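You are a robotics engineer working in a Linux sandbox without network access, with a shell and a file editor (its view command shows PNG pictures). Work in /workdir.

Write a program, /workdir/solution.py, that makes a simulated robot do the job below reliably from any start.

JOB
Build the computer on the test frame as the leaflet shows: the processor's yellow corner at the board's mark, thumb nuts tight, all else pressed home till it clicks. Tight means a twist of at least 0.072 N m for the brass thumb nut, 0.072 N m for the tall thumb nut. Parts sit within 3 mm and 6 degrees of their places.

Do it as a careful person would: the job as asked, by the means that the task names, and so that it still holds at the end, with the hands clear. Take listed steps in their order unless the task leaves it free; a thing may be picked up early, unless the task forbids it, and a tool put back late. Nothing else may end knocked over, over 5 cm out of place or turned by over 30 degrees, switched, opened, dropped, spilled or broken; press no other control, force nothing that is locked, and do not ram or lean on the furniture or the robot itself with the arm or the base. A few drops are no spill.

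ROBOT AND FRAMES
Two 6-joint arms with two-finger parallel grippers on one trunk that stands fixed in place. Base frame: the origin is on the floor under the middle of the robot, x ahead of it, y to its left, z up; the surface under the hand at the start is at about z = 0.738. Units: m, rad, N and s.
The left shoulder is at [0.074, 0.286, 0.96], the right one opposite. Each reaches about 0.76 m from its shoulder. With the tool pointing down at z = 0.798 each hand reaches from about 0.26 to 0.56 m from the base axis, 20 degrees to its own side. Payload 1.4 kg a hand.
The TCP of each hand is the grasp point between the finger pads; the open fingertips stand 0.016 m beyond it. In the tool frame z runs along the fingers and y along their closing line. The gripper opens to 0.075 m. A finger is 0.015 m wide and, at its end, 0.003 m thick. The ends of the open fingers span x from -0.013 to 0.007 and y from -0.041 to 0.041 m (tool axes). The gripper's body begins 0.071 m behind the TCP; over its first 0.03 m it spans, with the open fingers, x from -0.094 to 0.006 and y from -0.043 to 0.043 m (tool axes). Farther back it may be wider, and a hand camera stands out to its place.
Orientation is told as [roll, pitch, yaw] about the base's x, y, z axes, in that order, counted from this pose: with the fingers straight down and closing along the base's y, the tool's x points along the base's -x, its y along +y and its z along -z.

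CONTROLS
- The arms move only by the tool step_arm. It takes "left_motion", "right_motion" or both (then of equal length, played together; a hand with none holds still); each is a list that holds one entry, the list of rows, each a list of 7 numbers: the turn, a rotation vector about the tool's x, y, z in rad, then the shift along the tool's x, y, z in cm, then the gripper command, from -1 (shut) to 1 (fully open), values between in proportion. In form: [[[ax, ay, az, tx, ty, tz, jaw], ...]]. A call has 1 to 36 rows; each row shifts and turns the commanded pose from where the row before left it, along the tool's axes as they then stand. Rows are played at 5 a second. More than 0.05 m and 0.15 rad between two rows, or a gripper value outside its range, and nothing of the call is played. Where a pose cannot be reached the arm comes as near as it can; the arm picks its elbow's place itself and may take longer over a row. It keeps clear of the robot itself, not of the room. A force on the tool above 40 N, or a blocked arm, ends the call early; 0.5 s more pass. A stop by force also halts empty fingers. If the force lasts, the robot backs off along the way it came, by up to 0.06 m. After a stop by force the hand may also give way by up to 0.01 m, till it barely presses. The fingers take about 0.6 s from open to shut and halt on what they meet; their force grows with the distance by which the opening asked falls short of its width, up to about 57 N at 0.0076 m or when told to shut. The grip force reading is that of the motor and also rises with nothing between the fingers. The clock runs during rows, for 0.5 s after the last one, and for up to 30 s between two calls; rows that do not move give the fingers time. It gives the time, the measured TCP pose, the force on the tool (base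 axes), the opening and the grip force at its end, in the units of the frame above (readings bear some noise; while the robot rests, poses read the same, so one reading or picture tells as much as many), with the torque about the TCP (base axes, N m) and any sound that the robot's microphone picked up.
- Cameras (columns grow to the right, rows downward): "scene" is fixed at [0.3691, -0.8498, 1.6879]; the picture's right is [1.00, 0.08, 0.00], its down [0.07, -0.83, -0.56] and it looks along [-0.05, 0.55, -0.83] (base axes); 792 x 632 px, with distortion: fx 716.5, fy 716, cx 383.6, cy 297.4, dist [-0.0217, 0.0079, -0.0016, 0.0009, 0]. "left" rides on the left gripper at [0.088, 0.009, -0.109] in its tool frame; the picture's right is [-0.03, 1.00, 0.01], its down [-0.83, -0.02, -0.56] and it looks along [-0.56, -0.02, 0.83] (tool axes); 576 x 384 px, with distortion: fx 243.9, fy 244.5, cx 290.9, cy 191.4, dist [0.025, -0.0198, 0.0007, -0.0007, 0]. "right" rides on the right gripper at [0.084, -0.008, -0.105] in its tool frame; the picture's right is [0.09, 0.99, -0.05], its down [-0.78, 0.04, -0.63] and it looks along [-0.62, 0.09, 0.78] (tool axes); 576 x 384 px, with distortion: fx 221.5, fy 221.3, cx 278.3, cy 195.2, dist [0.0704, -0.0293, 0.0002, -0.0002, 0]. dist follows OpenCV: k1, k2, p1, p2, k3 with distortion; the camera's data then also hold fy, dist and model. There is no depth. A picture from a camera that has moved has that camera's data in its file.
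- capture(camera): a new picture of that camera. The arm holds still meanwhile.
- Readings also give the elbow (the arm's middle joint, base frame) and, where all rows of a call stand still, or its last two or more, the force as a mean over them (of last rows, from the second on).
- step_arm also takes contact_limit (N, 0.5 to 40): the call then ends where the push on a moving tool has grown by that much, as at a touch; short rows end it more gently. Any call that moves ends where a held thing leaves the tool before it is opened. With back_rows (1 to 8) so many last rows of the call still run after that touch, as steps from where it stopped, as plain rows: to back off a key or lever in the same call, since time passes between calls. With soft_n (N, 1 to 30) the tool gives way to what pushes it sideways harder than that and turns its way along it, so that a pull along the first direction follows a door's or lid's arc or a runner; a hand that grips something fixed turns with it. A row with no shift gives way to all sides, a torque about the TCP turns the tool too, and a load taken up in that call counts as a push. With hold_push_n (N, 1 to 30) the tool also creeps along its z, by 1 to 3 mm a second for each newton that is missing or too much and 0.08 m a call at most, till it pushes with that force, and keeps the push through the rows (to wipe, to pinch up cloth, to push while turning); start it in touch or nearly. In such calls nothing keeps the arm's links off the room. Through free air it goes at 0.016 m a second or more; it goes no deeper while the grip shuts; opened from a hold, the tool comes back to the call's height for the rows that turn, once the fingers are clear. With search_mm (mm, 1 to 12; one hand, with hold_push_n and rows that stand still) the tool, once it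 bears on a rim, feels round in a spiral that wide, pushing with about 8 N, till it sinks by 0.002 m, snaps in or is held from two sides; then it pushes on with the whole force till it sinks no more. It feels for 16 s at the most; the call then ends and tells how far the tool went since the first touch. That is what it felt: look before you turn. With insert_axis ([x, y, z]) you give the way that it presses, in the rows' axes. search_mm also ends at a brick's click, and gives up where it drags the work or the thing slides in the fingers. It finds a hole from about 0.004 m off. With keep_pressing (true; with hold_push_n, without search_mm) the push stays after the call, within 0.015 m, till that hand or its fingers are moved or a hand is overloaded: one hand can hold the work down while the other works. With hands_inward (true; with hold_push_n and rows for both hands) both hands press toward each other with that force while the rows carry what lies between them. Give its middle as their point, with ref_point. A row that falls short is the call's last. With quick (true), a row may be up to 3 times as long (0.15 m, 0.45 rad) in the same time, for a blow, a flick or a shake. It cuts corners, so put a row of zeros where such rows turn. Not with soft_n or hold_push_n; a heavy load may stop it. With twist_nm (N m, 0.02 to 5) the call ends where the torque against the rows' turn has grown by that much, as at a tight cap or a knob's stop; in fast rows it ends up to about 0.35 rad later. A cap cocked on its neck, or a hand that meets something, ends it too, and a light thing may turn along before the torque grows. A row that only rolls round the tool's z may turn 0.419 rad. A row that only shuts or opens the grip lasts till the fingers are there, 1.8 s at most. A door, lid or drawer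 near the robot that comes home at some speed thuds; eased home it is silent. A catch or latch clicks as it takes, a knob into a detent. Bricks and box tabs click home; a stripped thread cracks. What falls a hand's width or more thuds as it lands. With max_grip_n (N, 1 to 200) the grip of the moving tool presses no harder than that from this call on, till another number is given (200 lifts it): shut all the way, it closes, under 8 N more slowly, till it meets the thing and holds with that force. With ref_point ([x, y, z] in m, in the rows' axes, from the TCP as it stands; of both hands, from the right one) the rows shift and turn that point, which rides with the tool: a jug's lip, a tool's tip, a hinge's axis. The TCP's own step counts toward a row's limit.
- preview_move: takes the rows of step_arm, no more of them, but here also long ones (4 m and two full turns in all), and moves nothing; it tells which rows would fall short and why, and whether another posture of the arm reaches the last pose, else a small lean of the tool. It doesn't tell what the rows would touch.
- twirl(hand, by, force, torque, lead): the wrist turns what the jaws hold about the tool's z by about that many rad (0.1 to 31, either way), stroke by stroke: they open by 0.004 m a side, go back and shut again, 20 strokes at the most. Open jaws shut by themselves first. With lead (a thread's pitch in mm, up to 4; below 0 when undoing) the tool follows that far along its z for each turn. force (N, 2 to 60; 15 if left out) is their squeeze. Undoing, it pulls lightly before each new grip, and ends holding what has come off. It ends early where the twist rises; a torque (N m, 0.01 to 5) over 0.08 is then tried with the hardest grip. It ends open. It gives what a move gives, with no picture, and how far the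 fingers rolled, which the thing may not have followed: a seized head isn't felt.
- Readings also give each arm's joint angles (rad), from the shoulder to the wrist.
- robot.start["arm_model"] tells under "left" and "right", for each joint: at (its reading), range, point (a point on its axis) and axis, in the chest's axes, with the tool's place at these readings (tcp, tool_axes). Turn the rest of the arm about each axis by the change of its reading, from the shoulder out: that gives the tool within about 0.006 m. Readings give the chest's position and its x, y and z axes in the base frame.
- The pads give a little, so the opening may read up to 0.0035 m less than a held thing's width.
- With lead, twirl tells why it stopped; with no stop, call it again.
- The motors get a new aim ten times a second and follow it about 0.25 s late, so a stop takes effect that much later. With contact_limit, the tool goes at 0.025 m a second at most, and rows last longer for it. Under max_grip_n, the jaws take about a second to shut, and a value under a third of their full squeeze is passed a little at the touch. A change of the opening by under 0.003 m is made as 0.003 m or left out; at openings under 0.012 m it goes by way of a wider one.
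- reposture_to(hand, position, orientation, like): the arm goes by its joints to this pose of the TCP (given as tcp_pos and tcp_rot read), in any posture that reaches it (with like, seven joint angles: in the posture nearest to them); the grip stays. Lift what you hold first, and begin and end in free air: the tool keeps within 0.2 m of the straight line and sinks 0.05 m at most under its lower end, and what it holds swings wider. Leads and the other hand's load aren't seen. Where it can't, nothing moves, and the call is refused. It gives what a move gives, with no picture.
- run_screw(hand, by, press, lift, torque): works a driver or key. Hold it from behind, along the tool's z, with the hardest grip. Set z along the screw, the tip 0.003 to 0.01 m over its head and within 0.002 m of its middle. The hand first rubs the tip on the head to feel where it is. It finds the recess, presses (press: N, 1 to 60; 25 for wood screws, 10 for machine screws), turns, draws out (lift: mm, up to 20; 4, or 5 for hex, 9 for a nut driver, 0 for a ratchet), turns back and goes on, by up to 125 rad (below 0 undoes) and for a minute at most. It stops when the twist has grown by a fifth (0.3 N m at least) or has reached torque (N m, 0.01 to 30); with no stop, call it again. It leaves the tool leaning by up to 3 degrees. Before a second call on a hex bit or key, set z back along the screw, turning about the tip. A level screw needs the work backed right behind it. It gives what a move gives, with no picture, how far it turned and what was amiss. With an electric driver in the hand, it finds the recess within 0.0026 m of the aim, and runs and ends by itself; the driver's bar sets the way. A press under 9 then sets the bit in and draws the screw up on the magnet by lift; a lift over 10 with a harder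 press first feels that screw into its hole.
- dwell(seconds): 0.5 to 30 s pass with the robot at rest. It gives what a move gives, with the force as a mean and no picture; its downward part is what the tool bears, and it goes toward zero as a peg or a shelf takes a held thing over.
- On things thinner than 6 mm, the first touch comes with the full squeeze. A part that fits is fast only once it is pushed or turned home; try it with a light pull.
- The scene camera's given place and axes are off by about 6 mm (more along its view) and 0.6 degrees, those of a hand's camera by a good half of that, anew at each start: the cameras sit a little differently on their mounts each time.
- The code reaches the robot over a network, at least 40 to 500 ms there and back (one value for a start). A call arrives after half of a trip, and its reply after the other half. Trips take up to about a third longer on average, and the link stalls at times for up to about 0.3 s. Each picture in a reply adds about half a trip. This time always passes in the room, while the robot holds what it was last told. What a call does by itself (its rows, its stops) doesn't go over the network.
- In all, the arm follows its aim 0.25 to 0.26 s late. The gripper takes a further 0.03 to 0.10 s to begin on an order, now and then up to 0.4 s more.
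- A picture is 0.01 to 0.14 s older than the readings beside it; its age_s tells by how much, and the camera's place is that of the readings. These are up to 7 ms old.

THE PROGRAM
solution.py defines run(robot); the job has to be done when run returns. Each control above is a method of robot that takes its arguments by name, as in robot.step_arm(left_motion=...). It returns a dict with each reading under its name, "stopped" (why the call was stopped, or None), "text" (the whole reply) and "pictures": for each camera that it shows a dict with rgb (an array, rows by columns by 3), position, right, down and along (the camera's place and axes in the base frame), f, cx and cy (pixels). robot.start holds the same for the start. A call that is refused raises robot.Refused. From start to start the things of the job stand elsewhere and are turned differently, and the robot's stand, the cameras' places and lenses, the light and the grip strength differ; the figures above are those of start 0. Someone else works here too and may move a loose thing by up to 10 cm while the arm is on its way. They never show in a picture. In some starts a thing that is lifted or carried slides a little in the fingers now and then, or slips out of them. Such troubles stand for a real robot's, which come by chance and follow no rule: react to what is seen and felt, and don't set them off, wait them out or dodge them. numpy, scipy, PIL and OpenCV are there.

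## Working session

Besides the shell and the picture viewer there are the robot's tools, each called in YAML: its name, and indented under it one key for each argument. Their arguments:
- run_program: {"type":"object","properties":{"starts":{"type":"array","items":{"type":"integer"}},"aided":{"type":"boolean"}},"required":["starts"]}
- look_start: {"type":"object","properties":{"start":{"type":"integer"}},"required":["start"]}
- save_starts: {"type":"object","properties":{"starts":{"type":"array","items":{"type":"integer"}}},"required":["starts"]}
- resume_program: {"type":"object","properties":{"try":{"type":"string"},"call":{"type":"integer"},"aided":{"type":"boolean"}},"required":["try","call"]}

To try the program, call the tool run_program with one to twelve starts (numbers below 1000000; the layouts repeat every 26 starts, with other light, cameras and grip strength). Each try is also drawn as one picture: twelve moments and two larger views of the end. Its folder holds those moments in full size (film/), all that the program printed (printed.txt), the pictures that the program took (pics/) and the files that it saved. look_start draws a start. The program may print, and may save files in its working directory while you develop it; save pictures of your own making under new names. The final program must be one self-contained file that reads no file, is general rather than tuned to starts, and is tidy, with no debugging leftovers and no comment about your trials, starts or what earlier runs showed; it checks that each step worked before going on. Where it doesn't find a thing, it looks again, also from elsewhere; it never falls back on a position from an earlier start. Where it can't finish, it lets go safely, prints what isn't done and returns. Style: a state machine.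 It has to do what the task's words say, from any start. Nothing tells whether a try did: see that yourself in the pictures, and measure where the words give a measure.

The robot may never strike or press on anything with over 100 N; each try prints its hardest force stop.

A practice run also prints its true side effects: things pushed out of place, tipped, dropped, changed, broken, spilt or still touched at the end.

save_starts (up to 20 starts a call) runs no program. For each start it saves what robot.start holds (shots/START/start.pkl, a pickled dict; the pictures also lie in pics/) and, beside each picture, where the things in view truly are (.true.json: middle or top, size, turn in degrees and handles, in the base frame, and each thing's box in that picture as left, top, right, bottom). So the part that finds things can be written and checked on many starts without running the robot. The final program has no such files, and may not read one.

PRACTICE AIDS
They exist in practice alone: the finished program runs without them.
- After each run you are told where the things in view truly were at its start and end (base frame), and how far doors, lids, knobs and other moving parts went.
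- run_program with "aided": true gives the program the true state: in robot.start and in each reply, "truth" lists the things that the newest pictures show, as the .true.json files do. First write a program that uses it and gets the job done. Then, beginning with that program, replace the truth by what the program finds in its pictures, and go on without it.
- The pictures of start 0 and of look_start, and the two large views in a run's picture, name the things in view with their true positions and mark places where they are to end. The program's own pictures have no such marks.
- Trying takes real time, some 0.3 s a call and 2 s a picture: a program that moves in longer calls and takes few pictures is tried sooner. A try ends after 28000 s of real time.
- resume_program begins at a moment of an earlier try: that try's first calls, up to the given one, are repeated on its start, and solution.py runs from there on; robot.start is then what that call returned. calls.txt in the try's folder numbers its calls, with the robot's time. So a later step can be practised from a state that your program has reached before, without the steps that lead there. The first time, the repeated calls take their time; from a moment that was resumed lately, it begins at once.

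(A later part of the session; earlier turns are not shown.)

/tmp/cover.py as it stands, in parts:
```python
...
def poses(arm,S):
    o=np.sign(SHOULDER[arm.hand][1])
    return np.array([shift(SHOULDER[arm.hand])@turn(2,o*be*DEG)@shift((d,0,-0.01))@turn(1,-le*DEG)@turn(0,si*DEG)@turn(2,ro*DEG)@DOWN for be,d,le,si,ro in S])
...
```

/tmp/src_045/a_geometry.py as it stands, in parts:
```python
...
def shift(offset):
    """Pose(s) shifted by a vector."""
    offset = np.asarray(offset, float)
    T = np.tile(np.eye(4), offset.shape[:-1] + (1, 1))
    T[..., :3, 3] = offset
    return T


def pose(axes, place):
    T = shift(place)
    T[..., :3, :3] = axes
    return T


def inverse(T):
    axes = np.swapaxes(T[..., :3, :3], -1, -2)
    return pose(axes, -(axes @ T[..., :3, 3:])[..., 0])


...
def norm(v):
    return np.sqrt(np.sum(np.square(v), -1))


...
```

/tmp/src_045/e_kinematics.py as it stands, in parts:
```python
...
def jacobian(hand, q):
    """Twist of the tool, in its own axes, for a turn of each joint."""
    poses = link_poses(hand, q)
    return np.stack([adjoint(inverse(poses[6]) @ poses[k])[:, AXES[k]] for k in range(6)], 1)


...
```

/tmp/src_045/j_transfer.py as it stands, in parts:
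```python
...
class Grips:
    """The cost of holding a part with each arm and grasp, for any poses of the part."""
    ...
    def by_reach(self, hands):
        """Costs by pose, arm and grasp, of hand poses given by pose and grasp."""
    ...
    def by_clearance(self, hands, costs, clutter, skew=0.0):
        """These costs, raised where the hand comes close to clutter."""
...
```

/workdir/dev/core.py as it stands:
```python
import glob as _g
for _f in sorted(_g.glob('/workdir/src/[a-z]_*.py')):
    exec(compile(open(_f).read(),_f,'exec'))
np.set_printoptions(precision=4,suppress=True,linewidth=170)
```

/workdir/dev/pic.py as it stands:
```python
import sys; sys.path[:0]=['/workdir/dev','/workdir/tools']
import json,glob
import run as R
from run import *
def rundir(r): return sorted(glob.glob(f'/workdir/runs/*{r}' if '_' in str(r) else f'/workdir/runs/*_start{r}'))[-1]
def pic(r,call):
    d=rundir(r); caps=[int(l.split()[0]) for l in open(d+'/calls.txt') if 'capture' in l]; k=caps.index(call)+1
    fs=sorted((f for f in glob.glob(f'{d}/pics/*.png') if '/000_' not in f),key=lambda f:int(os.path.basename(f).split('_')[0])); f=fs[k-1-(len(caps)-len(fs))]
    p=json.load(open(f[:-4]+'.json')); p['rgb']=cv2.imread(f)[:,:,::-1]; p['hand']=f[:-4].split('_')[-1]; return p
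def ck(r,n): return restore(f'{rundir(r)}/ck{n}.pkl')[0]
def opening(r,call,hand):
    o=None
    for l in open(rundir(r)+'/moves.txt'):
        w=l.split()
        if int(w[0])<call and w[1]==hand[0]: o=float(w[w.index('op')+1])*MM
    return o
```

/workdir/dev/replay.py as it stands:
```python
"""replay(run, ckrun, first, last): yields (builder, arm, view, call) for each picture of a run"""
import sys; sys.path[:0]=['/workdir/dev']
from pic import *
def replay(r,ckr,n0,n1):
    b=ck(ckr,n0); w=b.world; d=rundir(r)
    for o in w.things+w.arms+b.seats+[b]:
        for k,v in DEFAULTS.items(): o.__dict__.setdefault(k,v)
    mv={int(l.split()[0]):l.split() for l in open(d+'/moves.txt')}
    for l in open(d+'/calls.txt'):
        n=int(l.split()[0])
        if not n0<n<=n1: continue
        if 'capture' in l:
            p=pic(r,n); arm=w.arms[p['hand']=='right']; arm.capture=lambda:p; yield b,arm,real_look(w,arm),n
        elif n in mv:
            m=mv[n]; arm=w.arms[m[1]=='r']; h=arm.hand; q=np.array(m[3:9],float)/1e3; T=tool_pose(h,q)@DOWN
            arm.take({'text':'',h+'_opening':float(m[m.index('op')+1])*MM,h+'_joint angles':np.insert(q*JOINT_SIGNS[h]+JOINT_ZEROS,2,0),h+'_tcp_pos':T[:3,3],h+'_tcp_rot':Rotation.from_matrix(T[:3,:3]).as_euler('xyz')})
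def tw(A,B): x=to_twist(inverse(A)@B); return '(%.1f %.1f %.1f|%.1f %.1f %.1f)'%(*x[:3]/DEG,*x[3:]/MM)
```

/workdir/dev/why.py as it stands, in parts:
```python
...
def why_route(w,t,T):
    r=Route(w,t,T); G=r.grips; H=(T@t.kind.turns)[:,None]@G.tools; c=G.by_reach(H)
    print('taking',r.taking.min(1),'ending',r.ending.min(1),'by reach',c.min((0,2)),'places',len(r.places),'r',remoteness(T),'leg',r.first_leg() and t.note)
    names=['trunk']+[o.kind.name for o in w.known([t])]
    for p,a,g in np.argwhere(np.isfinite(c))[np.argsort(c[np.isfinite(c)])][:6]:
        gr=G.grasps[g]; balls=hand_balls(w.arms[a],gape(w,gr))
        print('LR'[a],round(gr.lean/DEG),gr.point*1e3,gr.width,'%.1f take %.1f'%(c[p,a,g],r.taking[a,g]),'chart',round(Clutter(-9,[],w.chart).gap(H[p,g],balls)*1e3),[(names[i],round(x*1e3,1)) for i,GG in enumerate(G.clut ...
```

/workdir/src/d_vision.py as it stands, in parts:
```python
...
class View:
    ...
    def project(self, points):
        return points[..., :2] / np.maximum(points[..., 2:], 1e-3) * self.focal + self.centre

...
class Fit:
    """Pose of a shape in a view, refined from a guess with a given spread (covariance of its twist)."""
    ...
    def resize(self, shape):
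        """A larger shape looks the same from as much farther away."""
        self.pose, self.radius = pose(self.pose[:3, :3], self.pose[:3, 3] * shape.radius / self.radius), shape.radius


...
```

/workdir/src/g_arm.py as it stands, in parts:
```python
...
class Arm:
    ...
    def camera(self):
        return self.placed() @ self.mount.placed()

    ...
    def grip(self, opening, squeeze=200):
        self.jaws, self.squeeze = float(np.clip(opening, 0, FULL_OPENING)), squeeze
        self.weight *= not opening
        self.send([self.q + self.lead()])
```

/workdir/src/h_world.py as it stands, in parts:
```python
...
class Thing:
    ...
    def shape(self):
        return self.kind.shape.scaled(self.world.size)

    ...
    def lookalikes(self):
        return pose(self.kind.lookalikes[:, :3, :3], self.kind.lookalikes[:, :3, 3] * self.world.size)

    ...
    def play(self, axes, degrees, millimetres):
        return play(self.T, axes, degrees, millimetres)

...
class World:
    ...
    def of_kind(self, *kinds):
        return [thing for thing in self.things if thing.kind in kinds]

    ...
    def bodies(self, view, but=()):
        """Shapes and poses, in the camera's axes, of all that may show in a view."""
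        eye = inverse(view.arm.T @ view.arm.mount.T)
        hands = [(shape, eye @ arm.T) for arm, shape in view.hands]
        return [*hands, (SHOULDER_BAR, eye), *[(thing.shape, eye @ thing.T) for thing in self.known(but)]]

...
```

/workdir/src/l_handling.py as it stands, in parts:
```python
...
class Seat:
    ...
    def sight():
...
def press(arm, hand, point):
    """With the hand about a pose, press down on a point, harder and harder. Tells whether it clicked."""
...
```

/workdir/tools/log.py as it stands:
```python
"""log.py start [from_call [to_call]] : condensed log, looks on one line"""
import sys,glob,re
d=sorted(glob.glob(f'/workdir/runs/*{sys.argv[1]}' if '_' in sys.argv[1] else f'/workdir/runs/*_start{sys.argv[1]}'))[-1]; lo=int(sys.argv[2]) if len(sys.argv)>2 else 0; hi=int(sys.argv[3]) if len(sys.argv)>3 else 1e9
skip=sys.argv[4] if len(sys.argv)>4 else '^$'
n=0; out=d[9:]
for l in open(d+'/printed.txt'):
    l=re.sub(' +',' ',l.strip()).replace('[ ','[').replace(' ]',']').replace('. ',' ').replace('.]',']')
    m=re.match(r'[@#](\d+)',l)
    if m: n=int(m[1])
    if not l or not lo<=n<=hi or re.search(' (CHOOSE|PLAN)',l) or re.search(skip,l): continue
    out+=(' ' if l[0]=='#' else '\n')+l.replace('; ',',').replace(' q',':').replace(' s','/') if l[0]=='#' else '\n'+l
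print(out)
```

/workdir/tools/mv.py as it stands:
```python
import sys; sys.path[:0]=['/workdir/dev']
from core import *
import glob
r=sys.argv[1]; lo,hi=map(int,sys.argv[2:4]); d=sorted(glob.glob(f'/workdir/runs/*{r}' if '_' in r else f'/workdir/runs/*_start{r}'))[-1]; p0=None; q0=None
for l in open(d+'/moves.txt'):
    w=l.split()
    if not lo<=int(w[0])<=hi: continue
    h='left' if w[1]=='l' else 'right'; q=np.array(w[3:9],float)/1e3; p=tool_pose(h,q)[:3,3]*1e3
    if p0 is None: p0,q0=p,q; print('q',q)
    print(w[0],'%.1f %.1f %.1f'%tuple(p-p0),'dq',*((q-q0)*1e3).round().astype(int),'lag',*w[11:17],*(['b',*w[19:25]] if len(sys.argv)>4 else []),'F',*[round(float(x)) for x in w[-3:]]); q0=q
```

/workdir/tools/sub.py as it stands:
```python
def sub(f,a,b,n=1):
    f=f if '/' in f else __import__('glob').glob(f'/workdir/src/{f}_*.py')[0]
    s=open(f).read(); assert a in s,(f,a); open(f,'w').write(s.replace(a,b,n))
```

```bash
cd /workdir && cat > /tmp/e.py <<'E'
import sys; sys.path[:0]=['/workdir/tools']
from sub import sub
sub('g','''LONGEST_LEAD = 0.45  # rad by which a command may lead a joint before the robot takes it for blocked''',
'''JOINT_LEAD, TOOL_LEAD = 0.45, 0.62  # rad by which a command may lead before the robot takes the arm for blocked''')
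sub('g','''0, LONGEST_LEAD)
        return (room / np.maximum(abs(lead), 1e-6)).min()''','''0, JOINT_LEAD)
        return min(*room / np.maximum(abs(lead), 1e-6), TOOL_LEAD / norm(jacobian(self.hand, q)[:3] @ lead))''')
sub('l','''        likely = miss[2] < mouth - 1.2 * MM or (count % 3 == 2 and norm(miss[:2]) < 0.8 * MM)
        if thing.kind.clicks and likely and norm(miss[:2]) < 2.5 * MM and norm(thing.grasp.point[:2]) < 0.03:
            arm.grip(0)
            press(arm, arm.T, seat.T[:3, 3])
            miss = sight()
''','''        entered = miss[2] < mouth - 1.2 * MM and norm(miss[:2]) < 2.5 * MM
        if thing.kind.clicks and (entered or count % 3 == 2 and norm(miss[:2]) < 0.8 * MM) and norm(thing.grasp.point[:2]) < 0.03:
            seat.part = thing  # if the arm is stopped now, the part is left where it is
            arm.grip(0)
            if press(arm, arm.T, seat.T[:3, 3]) or entered and not thing.kind.handed:
                return
            seat.part = None
            miss = sight()
''')
E
python /tmp/e.py; python tools/log.py 319 159 262 | cut -c1-220 | grep -v "^peck\|^press"; cat > /tmp/t.py <<'E'
import sys; sys.path[:0]=['/workdir/dev']
from why import *
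b=ck(319,535); w=b.world; t=w.of_kind(CARD)[0]; print(t.middle,t.T[2,:3],b.seats[15].T[:3,3])
why_route(w,t,b.seats[15].T)
E
python /tmp/t.py
```

```text
runs/055_start319
@159 t267 real334 CHECK storage module
@159 t267 real335 TAKE heat sink 2.8 L40[0,0,22]= #161 l/lott:68/20,mainb -,heat NO:13/307
take: the heat sink is not where it was
@161 t271 real338 RECOVER heat sink #165 l mainb:68/11
@165 t279 real343 FIND heat sink
found [437 -103 766] up [0 0 1] w0.24 cinf
@169 t289 real350 TAKE heat sink 1.2 L30[0,0,22]= #171 l/lott:69/18,fan g:57/10,mainb -,heat:69/2 #175 l heat:69/8 #177 l heat:68/10 #182 l heat:69/1 #184 l heat:67/29
held [-0.2 1.1 -1.3] cinf
@184 t306 real362 INSERT heat sink #186 l mainb:59/4,test:71/25,heat:59/41 #188 l mainb:62/6,test:68/5,heat:62/9 #193 l mainb:60/3,test:67/7,heat:61/19
@196 t322 real386 CHECK heat sink #197 l mainb:59/2,test:71/8,heat:65/1
sits [14.4 5 12.2 -1.1 0.8 -0.1]
drag [-60.9 -43.7] -10.0 0.0 50.0 116.6
@197 t322 real388 DRAG cooling fan #200 r/lott:60/2,netwo:71/22,cooli:63/18
down [1.7 -0.4 3.1] [-5.6, -0.2, 5.1]
drawn [-59.6 -47.1 2.6] [6.7, 1.3, 1.0]
@206 t342 real401 FIND cooling fan
found [705 -276 755] up [0 -0 1] w0.60 cinf
@210 t347 real406 TAKE cooling fan 7.9 R45[12,0,8]= #212 r/lott:70/36,netwo:79/3,cooli:69/62 #215 r cooli:64/35 #220 r cooli:65/69
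take: the jaws stopped at 0.0 mm on the cooling fan
@228 t371 real425 RECOVER cooling fan #235 l mainb:67/2
@235 t382 real434 FIND cooling fan
found [711 -279 755] up [0 -0 1] w0.59 cinf
@239 t390 real440 TAKE cooling fan 8.3 R45[-12,0,8]= #241 r/lott:72/19,netwo:77/7,cooli:67/42 #246 r cooli:62/85
take: the cooling fan is out of this grasp's reach
@246 t402 real448 TAKE cooling fan 7.4 R50[-12,0,8]= #248 r/lott:72/39,netwo:76/68,cooli:69/35 #252 r cooli:63/12 #257 r cooli:61/65
[ 0.6106 -0.3332  0.7524] [ 0.9981  0.0621 -0.0029] [0.5998 0.1245 0.7754]
taking [  inf 1.604] ending [inf inf] by reach [1.6878    inf] places 332 r 0.5675821832546321 leg None
L 40 [ 4.  26.1 22.1] 0.016800000000000002 1.7 take inf chart 30 [('mainboard', 0.2), ('fan guard', -3.4), ('cooling fan', -6.5), ('heat sink', 0.1)]
L 50 [ 4.  26.1 22.1] 0.016800000000000002 2.0 take inf chart 30 [('mainboard', -1.7), ('fan guard', -9.6), ('cooling fan', -10.4), ('heat sink', -2.2)]
L 30 [ 4.  26.1 22.1] 0.016800000000000002 2.0 take inf chart 30 [('mainboard', 0.9), ('fan guard', -1.6), ('cooling fan', -0.7), ('heat sink', 0.3)]
L 60 [ 4.  26.1 22.1] 0.016800000000000002 2.4 take inf chart 30 [('test frame', -2.8), ('mainboard', -6.7), ('fan guard', -8.5), ('cooling fan', -14.5), ('storage module', -2.2), ('heat sink', -7.3)]
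```

```bash
cd /workdir && cat > /tmp/e.py <<'E'
import sys; sys.path[:0]=['/workdir/tools']
from sub import sub
sub('j','''        hands = (poses[some] @ inverse(thing.T) @ T)[:, None] @ rider.kind.turns[::len(rider.kind.turns) // 12 or 1]
        costs[some] += 2 * grips.by_reach(hands.reshape(-1, 1, 4, 4) @ grips.tools).reshape(some.sum(), -1).min(1)
''','''        hands = (T @ rider.kind.turns[::len(rider.kind.turns) // 12 or 1])[:, None] @ grips.tools
        cramped = grips.by_clearance(hands, np.zeros((len(hands), *grips.own.shape)), grips.clutter)
        reach = grips.by_reach(((poses[some] @ inverse(thing.T))[:, None, None] @ hands).reshape(-1, *hands.shape[1:]))
        costs[some] += 2 * (reach.reshape(some.sum(), -1) + np.minimum(cramped.ravel(), 6)).min(1)
''')
E
cat > /tmp/t.py <<'E'
import sys; sys.path[:0]=['/workdir/dev']
from why import *
b=ck(319,535); w=b.world; t=w.of_kind(CARD)[0]; B=w.of_kind(BOARD)[0]
for lee in (.75,4): print(sliding(w,B,[(t,b.seats[15].T)],lee))
G=Grips(w,B); c=G.at(B.T)[0]; print([('LR'[a],round(G.grasps[g].lean/DEG),(G.grasps[g].point*1e3).tolist(),round(c[a,g],1)) for a,g in np.argwhere(np.isfinite(c))][::4])
print(clear_slides(w,B,B.T@SLIDES)[0].reshape(-1,9).sum(1))
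E
python /tmp/t.py; python /tmp/e.py; python /tmp/t.py | head -4
```

```text
None
None
[('L', 10, [0.0, 74.2, 21.0], np.float64(2.9)), ('L', 30, [30.0, 74.2, 21.0], np.float64(1.7)), ('L', 30, [55.0, -36.00000000000001, 6.0], np.float64(4.8)), ('R', 40, [30.0, 74.2, 21.0], np.float64(3.5))]
[2 1 1 3 4 4 5 4 3 2 1 1 0 0 1 0 2 3 4 6 5 2 0 0 0 0 0 0 0 2 4 7 6 1 0 0 0 0 0 0 0 1 3 5 3 2 0 0 0 0 0 0 0 0 3 0 0 0 0 0 0 0 0 0 0 0 0 0 0 0 0 0 0]
   slide L 20.0 21.5 [-19.3   0.5  16.5] 15.4 2.9 1.4
<core.Leg object at 0x7f0296cf2cf0>
   slide L 20.0 21.5 [-19.3   0.5  16.5] 15.4 2.9 1.4
<core.Leg object at 0x7f02825c0910>
```

```bash
cd /workdir && python tools/log.py 283 98 160 | cut -c1-220; python tools/log.py 313 105 147 | cut -c1-220; python tools/mv.py 283 101 114 | cut -c1-120
```

```text
runs/055_start283
@99 t209 real269 CHECK mainboard #100 l test:77/4,mainb:73/0
sits [1.9 -0.5 1.1 -0.4 0.4 0]
@100 t209 real270 TAKE processor 1.2 L30[0,0,1]= #103 l netwo:79/7,mainb -,slott:73/32,proce:63/8 #106 l proce:64/5 #108 l proce:63/6
take: the jaws stopped at 0.0 mm on the processor
@115 t239 real290 RECOVER processor #120 l mainb:74/4
@120 t248 real295 FIND processor
found [347 -127 741] up [0 0 1] w0.68 c270
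@124 t259 real303 TAKE processor 3.7 L0[0,8,1]= #126 l netwo:64/6,cooli -,mainb -,proce:67/74 #128 l proce:68/48 #130 l proce:60/22
take: the jaws stopped at 33.4 mm on the processor
@137 t275 real313 RECOVER processor #143 l mainb:74/8
@143 t284 real318 FIND processor
found [347 -125 752] up [0 -0 1] w0.65 c234
@147 t292 real324 TAKE processor 1.8 L0[0,0,1]= #149 l netwo:67/5,mainb -,cooli -,proce:77/1 #153 l proce:79/3 #155 l proce:74/10 #158 l proce:74/6 #160 l proce:72/2
held [-0.3 -0.4 -2.8] c431
@160 t312 real337 INSERT processor
runs/055_start313 #105 r proce:63/8
@105 t212 real273 TAKE processor 1.0 L20[0,0,1]= #108 l heat:66/23,stora:61/6,mainb:66/8,proce:65/5 #113 l proce:65/2 #116 l proce:69/9 #123 l proce:70/1
!! 124 ['stopped in row 3 (left hand): the held thing left the tool; the commanded pose is now the measured one']
take: the left arm was stopped: stopped in row 3 (left hand): the held thing left the tool; the commanded pose is now the measured one
@124 t238 real289 RECOVER processor #130 l mainb:70/13
@130 t245 real294 FIND processor
found [391 -93 764] up [0 0 1] w0.70 c307
@134 t252 real299 TAKE processor 1.0 L20[0,0,1]= #136 l heat:70/5,stora:70/2,mainb -,proce:61/5 #139 l proce:55/2 #141 l proce:59/2 #145 l proce:62/3 #147 l proce:68/2
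held [0.3 0.6 -0.8] c411
@147 t266 real310 INSERT processor
q [-0.991 -0.038  0.258 -0.211 -0.056  0.002]
101 0.0 0.0 0.0 dq 0 0 0 0 0 0 lag -5 -10 11 1 -6 -4 F 2 -2 2
102 216.5 370.4 -173.3 dq 141 855 -440 -937 -228 -443 lag -5 16 8 -9 -10 -4 F 0 0 2
104 218.2 364.6 -201.1 dq -4 76 -24 -43 -1 6 lag -6 12 -8 -10 -9 7 F -6 7 2
105 218.6 364.0 -199.4 dq 0 -3 0 -1 -1 -1 lag -6 -18 10 -11 -10 1 F 1 -1 0
107 219.2 359.0 -219.1 dq -5 53 -15 -39 1 7 lag -6 12 -9 -9 -10 6 F -6 8 2
109 197.9 351.5 -228.5 dq -86 488 -1008 1114 490 2474 lag -6 83 -102 74 7 9 F -3 4 4
110 199.2 351.9 -228.8 dq 3 11 -21 10 -2 2 lag -4 55 -38 37 6 6 F -3 4 5
111 198.8 350.1 -227.8 dq -3 -2 0 -3 1 2 lag -6 63 -45 40 7 5 F 2 -3 4
112 198.4 351.5 -229.1 dq 1 6 -7 7 0 -1 lag -3 80 -74 51 7 7 F -2 3 6
113 202.0 348.9 -226.6 dq 3 6 -22 -1 -2 2 lag -3 11 2 22 1 4 F 2 -2 1
114 200.6 348.1 -226.1 dq -2 -4 6 -1 -3 3 lag -2 15 -5 22 4 2 F 2 -2 1
```

```bash
cd /workdir && cat src/h_world.py; python tools/o.py 4 1 283:103 283:106 283:108 283:126 283:130 283:158 313:116 313:123; cat tools/o.py | head -20
```

```text
# ---------------------------------------------------------------------------------------------
# What is known of the things on the table, kept up to date from the hands' pictures
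# ---------------------------------------------------------------------------------------------

class Thing:
    """A part whose pose is kept against its parent: the table, an arm or another thing. No parent: not found."""

    def __init__(self, world, kind):
        self.world, self.kind = world, kind
        self.parent, self.grasp, self.hint, self.home, self.seated = None, None, None, None, False
        self.pose = UnknownPose(world.belief, np.eye(4), 0.0)
        self.evidence, self.looks, self.failures = np.zeros(len(kind.lookalikes)), 0, collections.Counter()
        self.wobble = kind.wobble

    def placed(self):
        return self.parent.placed() @ self.pose.placed()

    @property
    def T(self):
        return self.parent.T @ self.pose.T

    @property
    def found(self):
        return self.parent.found if isinstance(self.parent, Thing) else self.parent is not None

    @property
    def shape(self):
        return self.kind.shape.scaled(self.world.size)

    @property
    def middle(self):
        return apply(self.T, self.shape.middle[None])[0]

    @property
    def lookalikes(self):
        return pose(self.kind.lookalikes[:, :3, :3], self.kind.lookalikes[:, :3, 3] * self.world.size)

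    @property
    def certainty(self):
        """How strong the evidence is that the part lies this way round."""
        return -self.evidence[1:].max(initial=-np.inf)

    def chain(self):
        """The things that carry this one, the lowest first, and then this one."""
        return [*(self.parent.chain() if isinstance(self.parent, Thing) else ()), self]

    def riders(self):
        return [thing for thing in self.world.things if thing.parent is self]

    def attach(self, parent, placed=None, covariance=0.0, seated=False):
        self.pose.assign(parent.placed().inverse() @ (placed or self.placed()), covariance)
        self.parent, self.seated = parent, seated

    def lose(self):
        """Forget the pose, but for a hint of where to look."""
        for rider in self.riders() if self.kind is TRAY else ():
            rider.lose()
        self.hint, self.parent = self.T, None

    def relabel(self, turned):
        """Give the part other axes of its own, without moving it."""
        self.pose.assign(self.pose.placed() @ turned, 0.0)
        for rider in self.riders():
            rider.pose.assign(self.world.belief.certain(inverse(turned)) @ rider.pose.placed(), 0.0)

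    def play(self, axes, degrees, millimetres):
        return play(self.T, axes, degrees, millimetres)

    def freedom(self):
        """How the part may have moved unnoticed: sliding between the fingers, or on what it lies on."""
        if isinstance(self.parent, Arm):
            return self.play(self.parent.T @ shift((0, 0, 0.01)), (1.5, 8, 1.5), (3, 0.4, 3))
        if self.seated:
            return self.play(shift(self.middle), 0.01, (0.15, 0.15, 0.01))
        tilt = 1.5 if isinstance(self.parent, Thing) else self.wobble
        return self.play(shift(self.middle), (tilt, tilt, 5), (4, 4, min(tilt, 1)))


class World:
    def __init__(self, robot, kinds):
        self.belief = Belief()
        trunk = UnknownPose(self.belief, shift((0, 0, 0.9)), spread((0.7, 1, 0), 0))
        self.arms = [Arm(robot, hand, self.belief, trunk) for hand in SHOULDER]
        self.scale = Unknown(self.belief, [0.97], 0.04)
        self.table = UnknownPose(self.belief, shift((0, 0, 0.74)), spread(0, (0, 0, 8)))
        self.things = [Thing(self, kind) for kind in kinds]
        self.chart = None

    @property
    def size(self):
        return self.scale.value[0]

    @property
    def level(self):
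        return self.table.T[2, 3]

    def sized(self, place):
        """A shift given in mm at full size."""
        offset = np.array(place) * MM
        return Placed(shift(offset * self.size), np.outer(np.r_[0, 0, 0, offset], self.scale.J))

    def known(self, but=()):
        return [thing for thing in self.things if thing.found and thing not in but]

    def of_kind(self, *kinds):
        return [thing for thing in self.things if thing.kind in kinds]

    def held_by(self, arm):
        return next((thing for thing in self.things if thing.parent is arm), None)

    def other(self, arm):
        return self.arms[arm is self.arms[0]]

    def bodies(self, view, but=()):
        """Shapes and poses, in the camera's axes, of all that may show in a view."""
        eye = inverse(view.arm.T @ view.arm.mount.T)
        hands = [(shape, eye @ arm.T) for arm, shape in view.hands]
        return [*hands, (SHOULDER_BAR, eye), *[(thing.shape, eye @ thing.T) for thing in self.known(but)]]

    def look(self, arm):
        """A new picture, with the arms as they stand now."""
        view = View(arm.capture(), arm.tint, np.median(arm.woods, 0))
        arm.woods.append(view.wood)
        view.hands = [(copy.copy(one), Shape(finger_solids(one.opening) + palm_solids(one.opening))) for one in (arm, self.other(arm))]
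        view.arm = view.hands[0][0]
        return view

    def seen_from(self, view, placed):
        """A pose in the camera's axes. A kit that is larger than believed looks nearer."""
        seen = view.arm.camera().inverse() @ placed
        seen.J[3:] -= np.outer(seen.T[:3, 3] @ seen.T[:3, :3] / self.size, self.scale.J)
        return seen

    def reading(self, seen, fit):
        """A fit as a measurement for the filter."""
        damping = np.linalg.inv(self.belief.covariance(seen.J) + spread(2, 3)) * 0.1
        miss = to_twist(inverse(seen.T) @ fit.pose) + np.linalg.solve(fit.information + damping, fit.gradient)
        return seen.J, miss, fit.information / 4

    def learn(self, J, miss, information):
        self.belief.update(J, miss, information / max(1, self.belief.surprise(J, miss, information) / 14) ** 2)

    def see_fingers(self, view):
        """The fingers in a picture tell where the camera sits on the hand."""
        seen = view.arm.mount.placed().inverse()
        fit = Fit(view, Shape(finger_solids(view.arm.opening)), seen.T, self.belief.covariance(seen.J) + spread(0.3, 1),
                  [(Shape(palm_solids(view.arm.opening)), seen.T)], (12, 6, 3, 2))
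        self.last = fit, 0, 0  #DBG
        if fit.quality > 0.55:
            J, miss, information = self.reading(seen, fit)
            self.learn(J, miss, blunted(information, play(np.eye(4), shift((0, 0, 0.012)), 1.2, 0.4)))

    def tell_apart(self, view, thing, fit, doubt, others):
        """Add to the evidence on which way round a thing lies, and return the fit for the likeliest way."""
        fits = [fit] + [Fit(view, thing.shape, fit.pose @ turned, doubt, others, (5, 3, 2)) for turned in thing.lookalikes[1:]]
        thing.evidence += lookalike_evidence(view, thing.shape, [one.pose for one in fits], others)
        thing.evidence += [one.quality * min(fit.length, 150) for one in fits]
        best = thing.evidence.argmax()
        thing.relabel(thing.lookalikes[best])
        thing.evidence = np.roll(thing.evidence, -best) - thing.evidence[best]
        return fits[best]

    def track(self, view, thing):
        """Refine a thing's pose. True: it is there; False: it is not; None: the view does not show its place."""
        held, freedom = isinstance(thing.parent, Arm), thing.freedom()
        seen, shape, others = self.seen_from(view, thing.placed()), thing.shape, self.bodies(view, [thing])
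        doubt = 2 * self.belief.covariance(seen.J) + spread(0.3, 0.5)
        fit = search(view, shape, seen.T, doubt, others)
        if fit.length < 15:
            return None
        if fit.quality < 0.55 or self.belief.surprise(*self.reading(seen, fit)) > 12:
            moved = search(view, shape, fit.pose, doubt + freedom, others)
            fit = moved if moved.quality > fit.quality + (0.1 if held else 0.02) else fit
        self.last = fit, self.belief.surprise(*self.reading(seen, fit)), self.reading(seen, fit)[1]  #DBG
        if fit.quality + (0.4 * max(colour_match(view, shape, fit.pose, others), 0) if thing.kind in NUTS else 0) < 0.4:
            return False
        if not held and thing.certainty < 400:
            fit = self.tell_apart(view, thing, fit, doubt + 0.1 * freedom, others)
        J, miss, information = self.reading(self.seen_from(view, thing.placed()), fit)
        for share in (0.03, 0.2, 1, 4):
            if fit.quality > 0.5 and self.belief.surprise(J, miss, information) > 14:
                thing.pose.loosen(share * freedom)
                thing.looks = 0
        thing.looks = thing.looks + 1 if held else 1
        self.learn(J, miss, information / thing.looks ** 2)
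        return True
"""o.py cols scale run:call[:x,y,half] ... -> v/a.png"""
import sys,glob,cv2,numpy as np
c,s=int(sys.argv[1]),float(sys.argv[2]); ims=[]
for a in sys.argv[3:]:
    r,n,*k=a.split(':'); d=sorted(glob.glob(f'/workdir/runs/*{r}' if '_' in r else f'/workdir/runs/*_start{r}'))[-1]; im=cv2.imread(f'{d}/o{int(n):03d}.jpg')
    if k: x,y,h=map(int,k[0].split(',')); im=cv2.getRectSubPix(im,(3*h,2*h),(x,y))
    im=cv2.resize(im,(int(576*s),int(384*s)),interpolation=cv2.INTER_AREA); cv2.putText(im,f'{r}:{n}',(4,14),0,.5,(0,255,255),1); ims.append(im)
while len(ims)%c: ims.append(ims[0]*0)
cv2.imwrite('/workdir/v/a.png',np.vstack([np.hstack(ims[i:i+c]) for i in range(0,len(ims),c)]))
```

View /workdir/v/a.png

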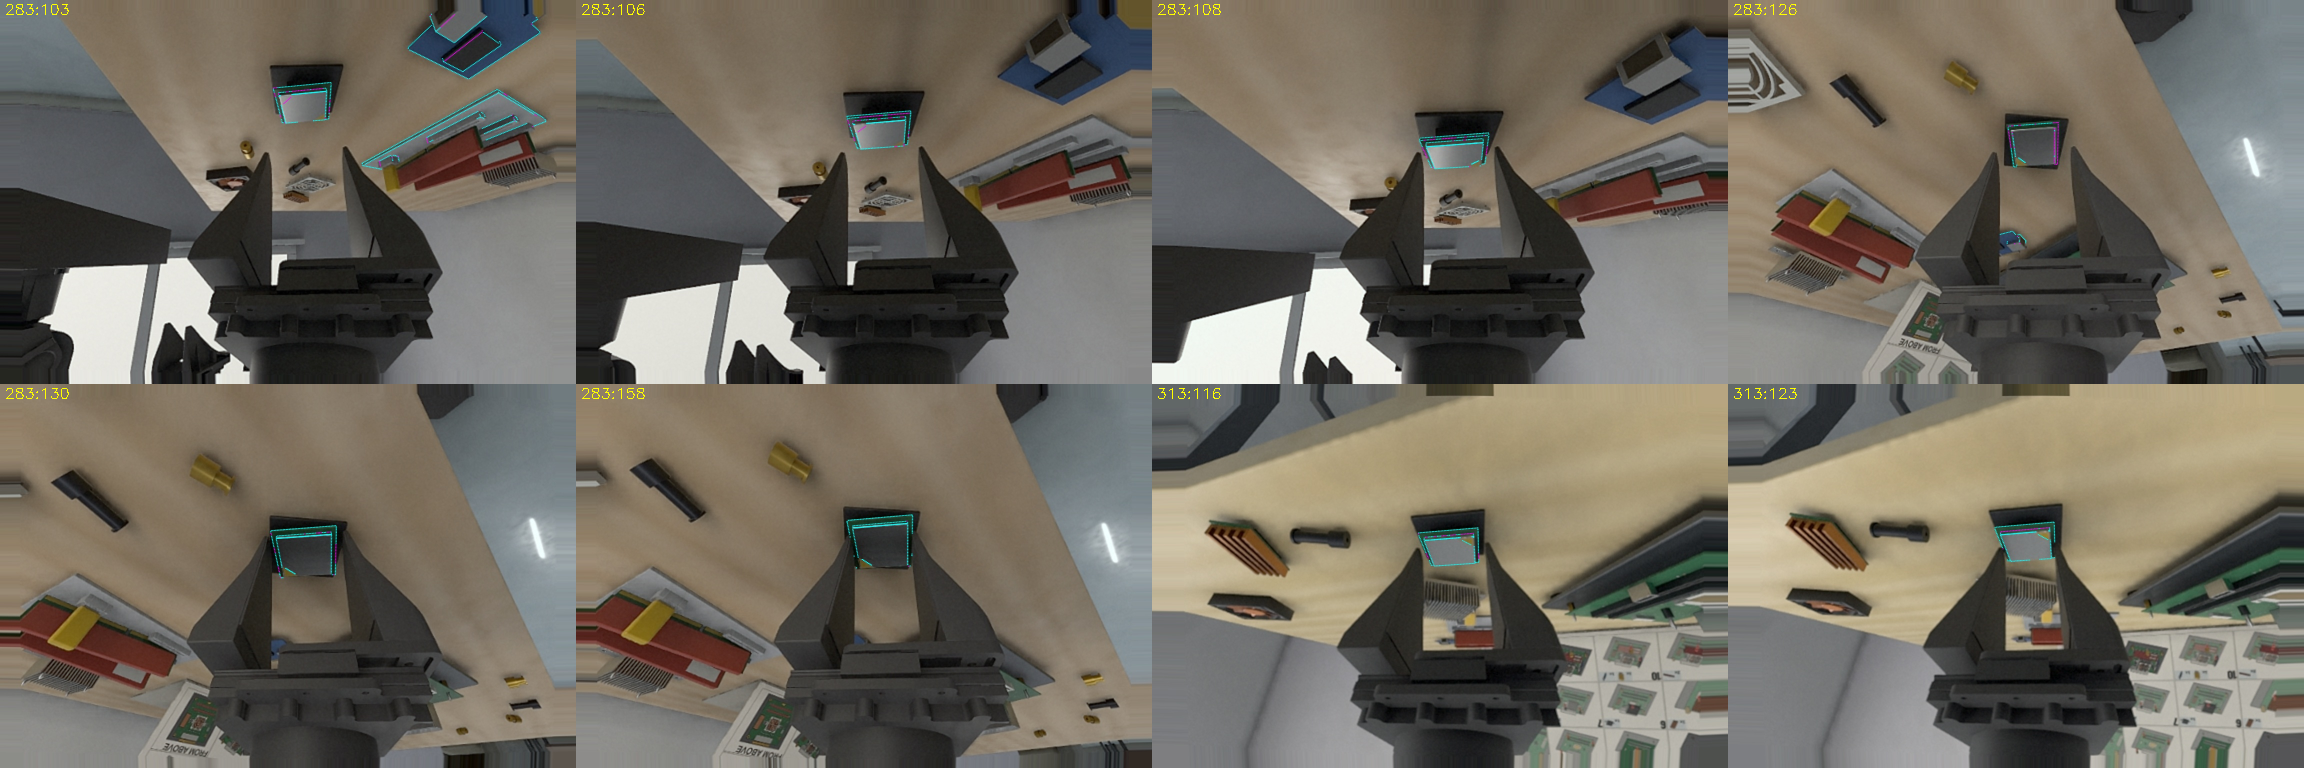

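```bash
cd /workdir && cat > /tmp/t.py <<'E'
import glob,re
for d in sorted(glob.glob('/workdir/runs/0[3-5]*')):
    try: L=open(d+'/printed.txt').read().split('\n')
    except: continue
    on=False;o=[];pk=[]
    for l in L:
        if l.startswith('@'):
            if pk: o.append('%dp z%s'%(len(pk),pk[-1])); pk=[]
            on='processor' in l
            if on and 'TAKE' in l: o.append(re.sub(r'\[.*?\]','',l.split()[-1]))
        elif on:
            if 'held [' in l: o.append('h'+l.split(']')[0].split()[-1])
            if 'peck' in l: pk.append(l.split(']')[0].split()[-1])
            if 'sits' in l: o.append('s'+l.split(']')[0].split()[-1])
            if re.match('[a-z_]+: ',l): o.append('SLIP' if 'left the tool' in l else 'FAIL:'+l[:5])
    if o: print(d.split('/')[-1].replace('_start',':'),*o)
E
python /tmp/t.py; grep -n "def lookalike_evidence" -A28 src/d_vision.py; grep -n "def colour_match" -A22 src/d_vision.py; cat dev/replay.py | head -40
```

```text
031:11 R0= SLIP FAIL:inser FAIL:recov R0= FAIL:take:
031:16 R30= 1p z2.
031:6 R10= 1p z1.
033:11 R0= 1p z1.1 s0.7
033:16 R30= FAIL:inser 1p z2. L20= 1p z0.2 s0.6
033:6 R0= FAIL:inser 14p z2.9 FAIL:inser 14p z2.9 FAIL:inser 14p z3. FAIL:inser 14p z3.2 FAIL:inser 14p z3.2 FAIL:inser 14p z3.1 FAIL:inser 14p z3.1 FAIL:inser 14p z3. FAIL:inser 14p z3.1 FAIL:inser 14p z3.2 FAIL:inser 14p z3.2
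045:16 R40= h0.1 1p z0.9 s1.
048:260 R0= SLIP R10= h-0.8 6p z1.5 s1.5
051:264 L30= h0.3 1p z0.3 s0.4
053:264 L30= h-3. 2p z2.4 s0.9
053:265 R-10= h0.7 1p z0. s-0.1
053:280 R0_R40= FAIL:take: R0_R40= h-0.3 R40= h1.7 1p z1.1 s0.9
054:274 R50= FAIL:take: FAIL:find: FAIL:find: R50= h1.2 FAIL:inser FAIL:plan: R40= FAIL:take: R40= SLIP FAIL:plan:
054:280 R0_L30= SLIP R0_L30= h-0.3 L30= SLIP L40= h1.2 5p z1.8 s0.4
054:283 L40= h0.8 1p z0.4 s0.6
054:289 L30= h-1.1 3p z1.9 s1.
055:274 R50= h-0.2 1p z1.2 s0.5
055:283 L30= FAIL:take: L0= FAIL:take: L0= h-2.8 1p z3.2 s1.5 s0.6
055:313 L20= SLIP L20= h-0.8 5p z-1. s1.
055:314 L0_L30= h-1.7 L30= h1. 1p z-0.2 s0.1
055:319 L20= h-0.3 1p z0.9 s0.6
055:320 R0_L30= h-0.7 L30= h0.9 SLIP L40= h0.9 1p z0.1 s-0.
352:def lookalike_evidence(view, shape, poses, others):
353-    """Log likelihoods of poses with much the same outline, from the pixels at which they differ."""
354-    pixels = pixels_around(view, shape, poses[0])
355-    materials = np.array([view.cast([(shape, T), *others], pixels)[2] for T in poses])
356-    differing = (materials != materials[0]).any(0) & view.valid[view.cells(pixels)]
357-    likeness = np.clip(view.likeness(view.features[view.cells(pixels[differing])], materials[:, differing]), -2, 2)
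358-    return likeness.sum(1) * min(np.prod(pixels[1, 1] - pixels[0, 0]), 1)
342:def colour_match(view, shape, T, others):
343-    """How clearly (0 to 1) the colours of a shape stand out at a pose."""
344-    pixels, materials = pixels_around(view, shape, T), telling_materials(shape)
345-    body, _, material = view.cast([(shape, T), *others], pixels)
346-    counted = cv2.dilate(np.uint8(body == 0), np.ones((9, 9))) * view.valid[view.cells(pixels)] * (material != MATERIAL["mirror"])
347-    labels = (material[..., None] == materials) & (body == 0)[..., None]
348-    weights = contrast_weights(labels.reshape(48 * 48, -1), counted.ravel())
349-    return float(weights.ravel() @ memberships(view, view.features[view.cells(pixels)], materials).ravel())
350-
351-
352-def lookalike_evidence(view, shape, poses, others):
353-    """Log likelihoods of poses with much the same outline, from the pixels at which they differ."""
354-    pixels = pixels_around(view, shape, poses[0])
355-    materials = np.array([view.cast([(shape, T), *others], pixels)[2] for T in poses])
356-    differing = (materials != materials[0]).any(0) & view.valid[view.cells(pixels)]
357-    likeness = np.clip(view.likeness(view.features[view.cells(pixels[differing])], materials[:, differing]), -2, 2)
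358-    return likeness.sum(1) * min(np.prod(pixels[1, 1] - pixels[0, 0]), 1)
"""replay(run, ckrun, first, last): yields (builder, arm, view, call) for each picture of a run"""
import sys; sys.path[:0]=['/workdir/dev']
from pic import *
def replay(r,ckr,n0,n1):
    b=ck(ckr,n0); w=b.world; d=rundir(r)
    for o in w.things+w.arms+b.seats+[b]:
        for k,v in DEFAULTS.items(): o.__dict__.setdefault(k,v)
    mv={int(l.split()[0]):l.split() for l in open(d+'/moves.txt')}
    for l in open(d+'/calls.txt'):
        n=int(l.split()[0])
        if not n0<n<=n1: continue
        if 'capture' in l:
            p=pic(r,n); arm=w.arms[p['hand']=='right']; arm.capture=lambda:p; yield b,arm,real_look(w,arm),n
        elif n in mv:
            m=mv[n]; arm=w.arms[m[1]=='r']; h=arm.hand; q=np.array(m[3:9],float)/1e3; T=tool_pose(h,q)@DOWN
            arm.take({'text':'',h+'_opening':float(m[m.index('op')+1])*MM,h+'_joint angles':np.insert(q*JOINT_SIGNS[h]+JOINT_ZEROS,2,0),h+'_tcp_pos':T[:3,3],h+'_tcp_rot':Rotation.from_matrix(T[:3,:3]).as_euler('xyz')})
def tw(A,B): x=to_twist(inverse(A)@B); return '(%.1f %.1f %.1f|%.1f %.1f %.1f)'%(*x[:3]/DEG,*x[3:]/MM)
```

```bash
cd /workdir && cat > dev/evid.py <<'E'
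import sys; sys.path[:0]=['/workdir/dev']
from replay import *
r=sys.argv[1]; n1=sorted(int(l.split()[0]) for l in open(rundir(r)+'/ck.txt'))[1]
V=[(v,n) for b,a,v,n in replay(r,r,2,n1)]; w=ck(r,n1).world; t=w.of_kind(PROCESSOR)[0]; print(t.evidence.round())
real=core.lookalike_evidence; ims=[]
for v,n in V:
    a=copy.copy(w.arms[v.arm.hand=='right']); a.q,a.side=v.arm.q,v.arm.side; v.arm=a; v.hands=[(a,v.hands[0][1])]
    doubt,others=t.play(shift(t.middle),1.5,3),w.bodies(v,[t]); fit=Fit(v,t.shape,inverse(a.camera().T)@t.T,doubt,others)
    if fit.length>15 and fit.quality>.4:
        fits=[fit]+[Fit(v,t.shape,fit.pose@x,doubt,others,(5,3,2)) for x in t.lookalikes[1:]]
        e=real(v,t.shape,[f.pose for f in fits],others); e2=real(v,t.shape,fit.pose@t.lookalikes,others); q=np.array([f.quality*min(fit.length,150) for f in fits])
        print(n,'len',round(fit.length),'col',(e-e[0]).round(),'same pose',(e2-e2[0]).round(),'edge',(q-q[0]).round())
        c=v.project(fit.pose[None,:3,3])[0]; ims.append(cv2.resize(cv2.getRectSubPix(np.uint8(v.rgb[:,:,::-1].clip(0,255)),(50,50),tuple(map(float,c))),None,fx=3,fy=3,interpolation=2))
cv2.imwrite('/workdir/v/a.png',np.hstack(ims[:10]))
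E
python dev/evid.py 283; grep -n "def likeness" -B62 -A12 src/d_vision.py
```

```text
[   0. -156. -351. -173.]
13 len 24 col [  0. -28. -51. -43.] same pose [0. 5. 7. 6.] edge [ 0.  2. -1.  0.]
23 len 88 col [  0. -16.  63.  47.] same pose [ 0. 20. 63. 12.] edge [ 0. -2.  7.  3.]
29 len 39 col [  0. -21.   3. -10.] same pose [ 0.  4. 16.  0.] edge [ 0. -3. -2. -2.]
31 len 56 col [  0. -16.  14. -12.] same pose [ 0.  2. 37.  2.] edge [ 0. -6.  1. -0.]
38 len 50 col [  0. -75.  -1.  -2.] same pose [  0. -76.  13.   0.] edge [ 0. -4.  1. -0.]
44 len 39 col [ 0.  1. 72.  2.] same pose [ 0.  0. 70.  0.] edge [0. 0. 1. 0.]
48 len 84 col [  0. -33.  26.  -0.] same pose [ 0.  0. 70. 13.] edge [ 0. -2.  1.  0.]
62 len 156 col [  0. -10.  97.  17.] same pose [  0. -16. 106.  20.] edge [ 0. -0.  8. -1.]
66 len 120 col [   0.  -19.   62. -243.] same pose [   0.    0.   64. -132.] edge [  0.   1.  -5. -23.]
70 len 15 col [  0. -45. -22.  -5.] same pose [  0. -42.   0.   0.] edge [0. 1. 0. 1.]
1-
2-
3-# ---------------------------------------------------------------------------------------------
4-# Pictures, and fitting a shape's edges to them
5-# ---------------------------------------------------------------------------------------------
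6-
7-def colour_features(rgb):
8-    r, g, b = np.moveaxis(np.log(np.maximum(rgb, 0) + np.float32(8)), -1, 0)
9-    return np.stack([np.log(np.maximum(rgb, 0).mean(-1) + np.float32(8)), r - g, b - g], -1)
10-
11-
12-class View:
13-    """An undistorted picture. Poses handed to its methods are in the camera's axes.
14-
15-    tint is the camera's colour cast; wood is the table's colour as seen so far, if it has been."""
16-
17-    def __init__(self, picture, tint, wood):
18-        self.focal = np.array([picture["f"], picture["fy"]])
19-        self.centre = np.array([picture["cx"], picture["cy"]])
20-        self.size = np.array(picture["rgb"].shape[1::-1])
21-        lens = np.array([[self.focal[0], 0, self.centre[0]], [0, self.focal[1], self.centre[1]], [0, 0, 1]])
22-        u, v = cv2.initUndistortRectifyMap(lens, np.array(picture["dist"]), None, lens,
23-                                           tuple(map(int, self.size)), cv2.CV_32FC1)
24-        self.rgb = cv2.remap(np.float32(picture["rgb"] / tint), u, v, cv2.INTER_CUBIC, borderMode=cv2.BORDER_REPLICATE)
25-        self.valid = np.pad(((u > 3) & (v > 4) & (u < self.size[0] - 4) & (v < self.size[1] - 4))[3:-3, 3:-3], 3)
26-        self.features = colour_features(cv2.GaussianBlur(self.rgb, (0, 0), 0.6))
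27-        some = self.features[10:260:3, ::3].reshape(-1, 3)
28-        if wood is None:
29-            warmth = some[:, 1] - some[:, 2]
30-            wood = np.median(some[warmth > 0.6 * np.percentile(warmth, 90)], 0)
31-        wooden = some[(abs(some - wood)[:, 1:] < (0.07, 0.09)).all(1)]
32-        self.wood = np.median(wooden, 0) if len(wooden) > 1500 else wood
33-        self.palette = np.array(list(PALETTE.values()), np.float32)
34-        self.palette[:, 0] += self.wood[0]
35-        self.palette[0, :3] = self.wood
36-
37-    def project(self, points):
38-        return points[..., :2] / np.maximum(points[..., 2:], 1e-3) * self.focal + self.centre
39-
40-    def rays(self, pixels):
41-        flat = (pixels - self.centre) / self.focal
42-        return np.concatenate([flat, np.ones_like(flat[..., :1])], -1)
43-
44-    def cells(self, pixels):
45-        """Row and column indices of pixels, kept within the picture."""
46-        whole = np.clip(pixels + 0.5, 0, self.size - 1).astype(int)
47-        return whole[..., 1], whole[..., 0]
48-
49-    def sample(self, pixels):
50-        return cv2.remap(self.rgb, pixels.astype(np.float32), None, cv2.INTER_LINEAR,
51-                         borderMode=cv2.BORDER_REPLICATE)
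52-
53-    def odds(self, features, material):
54-        """Likelihood of colours under a material, against a colour that may be anything."""
55-        entry = self.palette[material]
56-        distance = sum(np.square((features[..., k] - entry[..., k]) / entry[..., k + 3]) for k in range(3))
57-        return 0.12 / entry[..., 3:].prod(-1) / np.square(np.square(1 + distance / 5))
58-
59:    def likeness(self, features, material):
60-        return np.log(self.odds(features, material))
61-
62-    def wooden(self, features):
63-        return (abs(features - self.wood + (0.1, 0, 0.02)) < (0.6, 0.08, 0.09)).all(-1)
64-
65-    def uncovered(self, bodies):
66-        """Mask of the pixels at which none of these (shape, pose) bodies shows."""
67-        mask = np.uint8(self.valid)
68-        for shape, T in bodies:
69-            for block in shape.blocks:
70-                corners = apply(T, np.array(list(itertools.product(*block.T))))
71-                if corners[:, 2].max() > 0.01:
```

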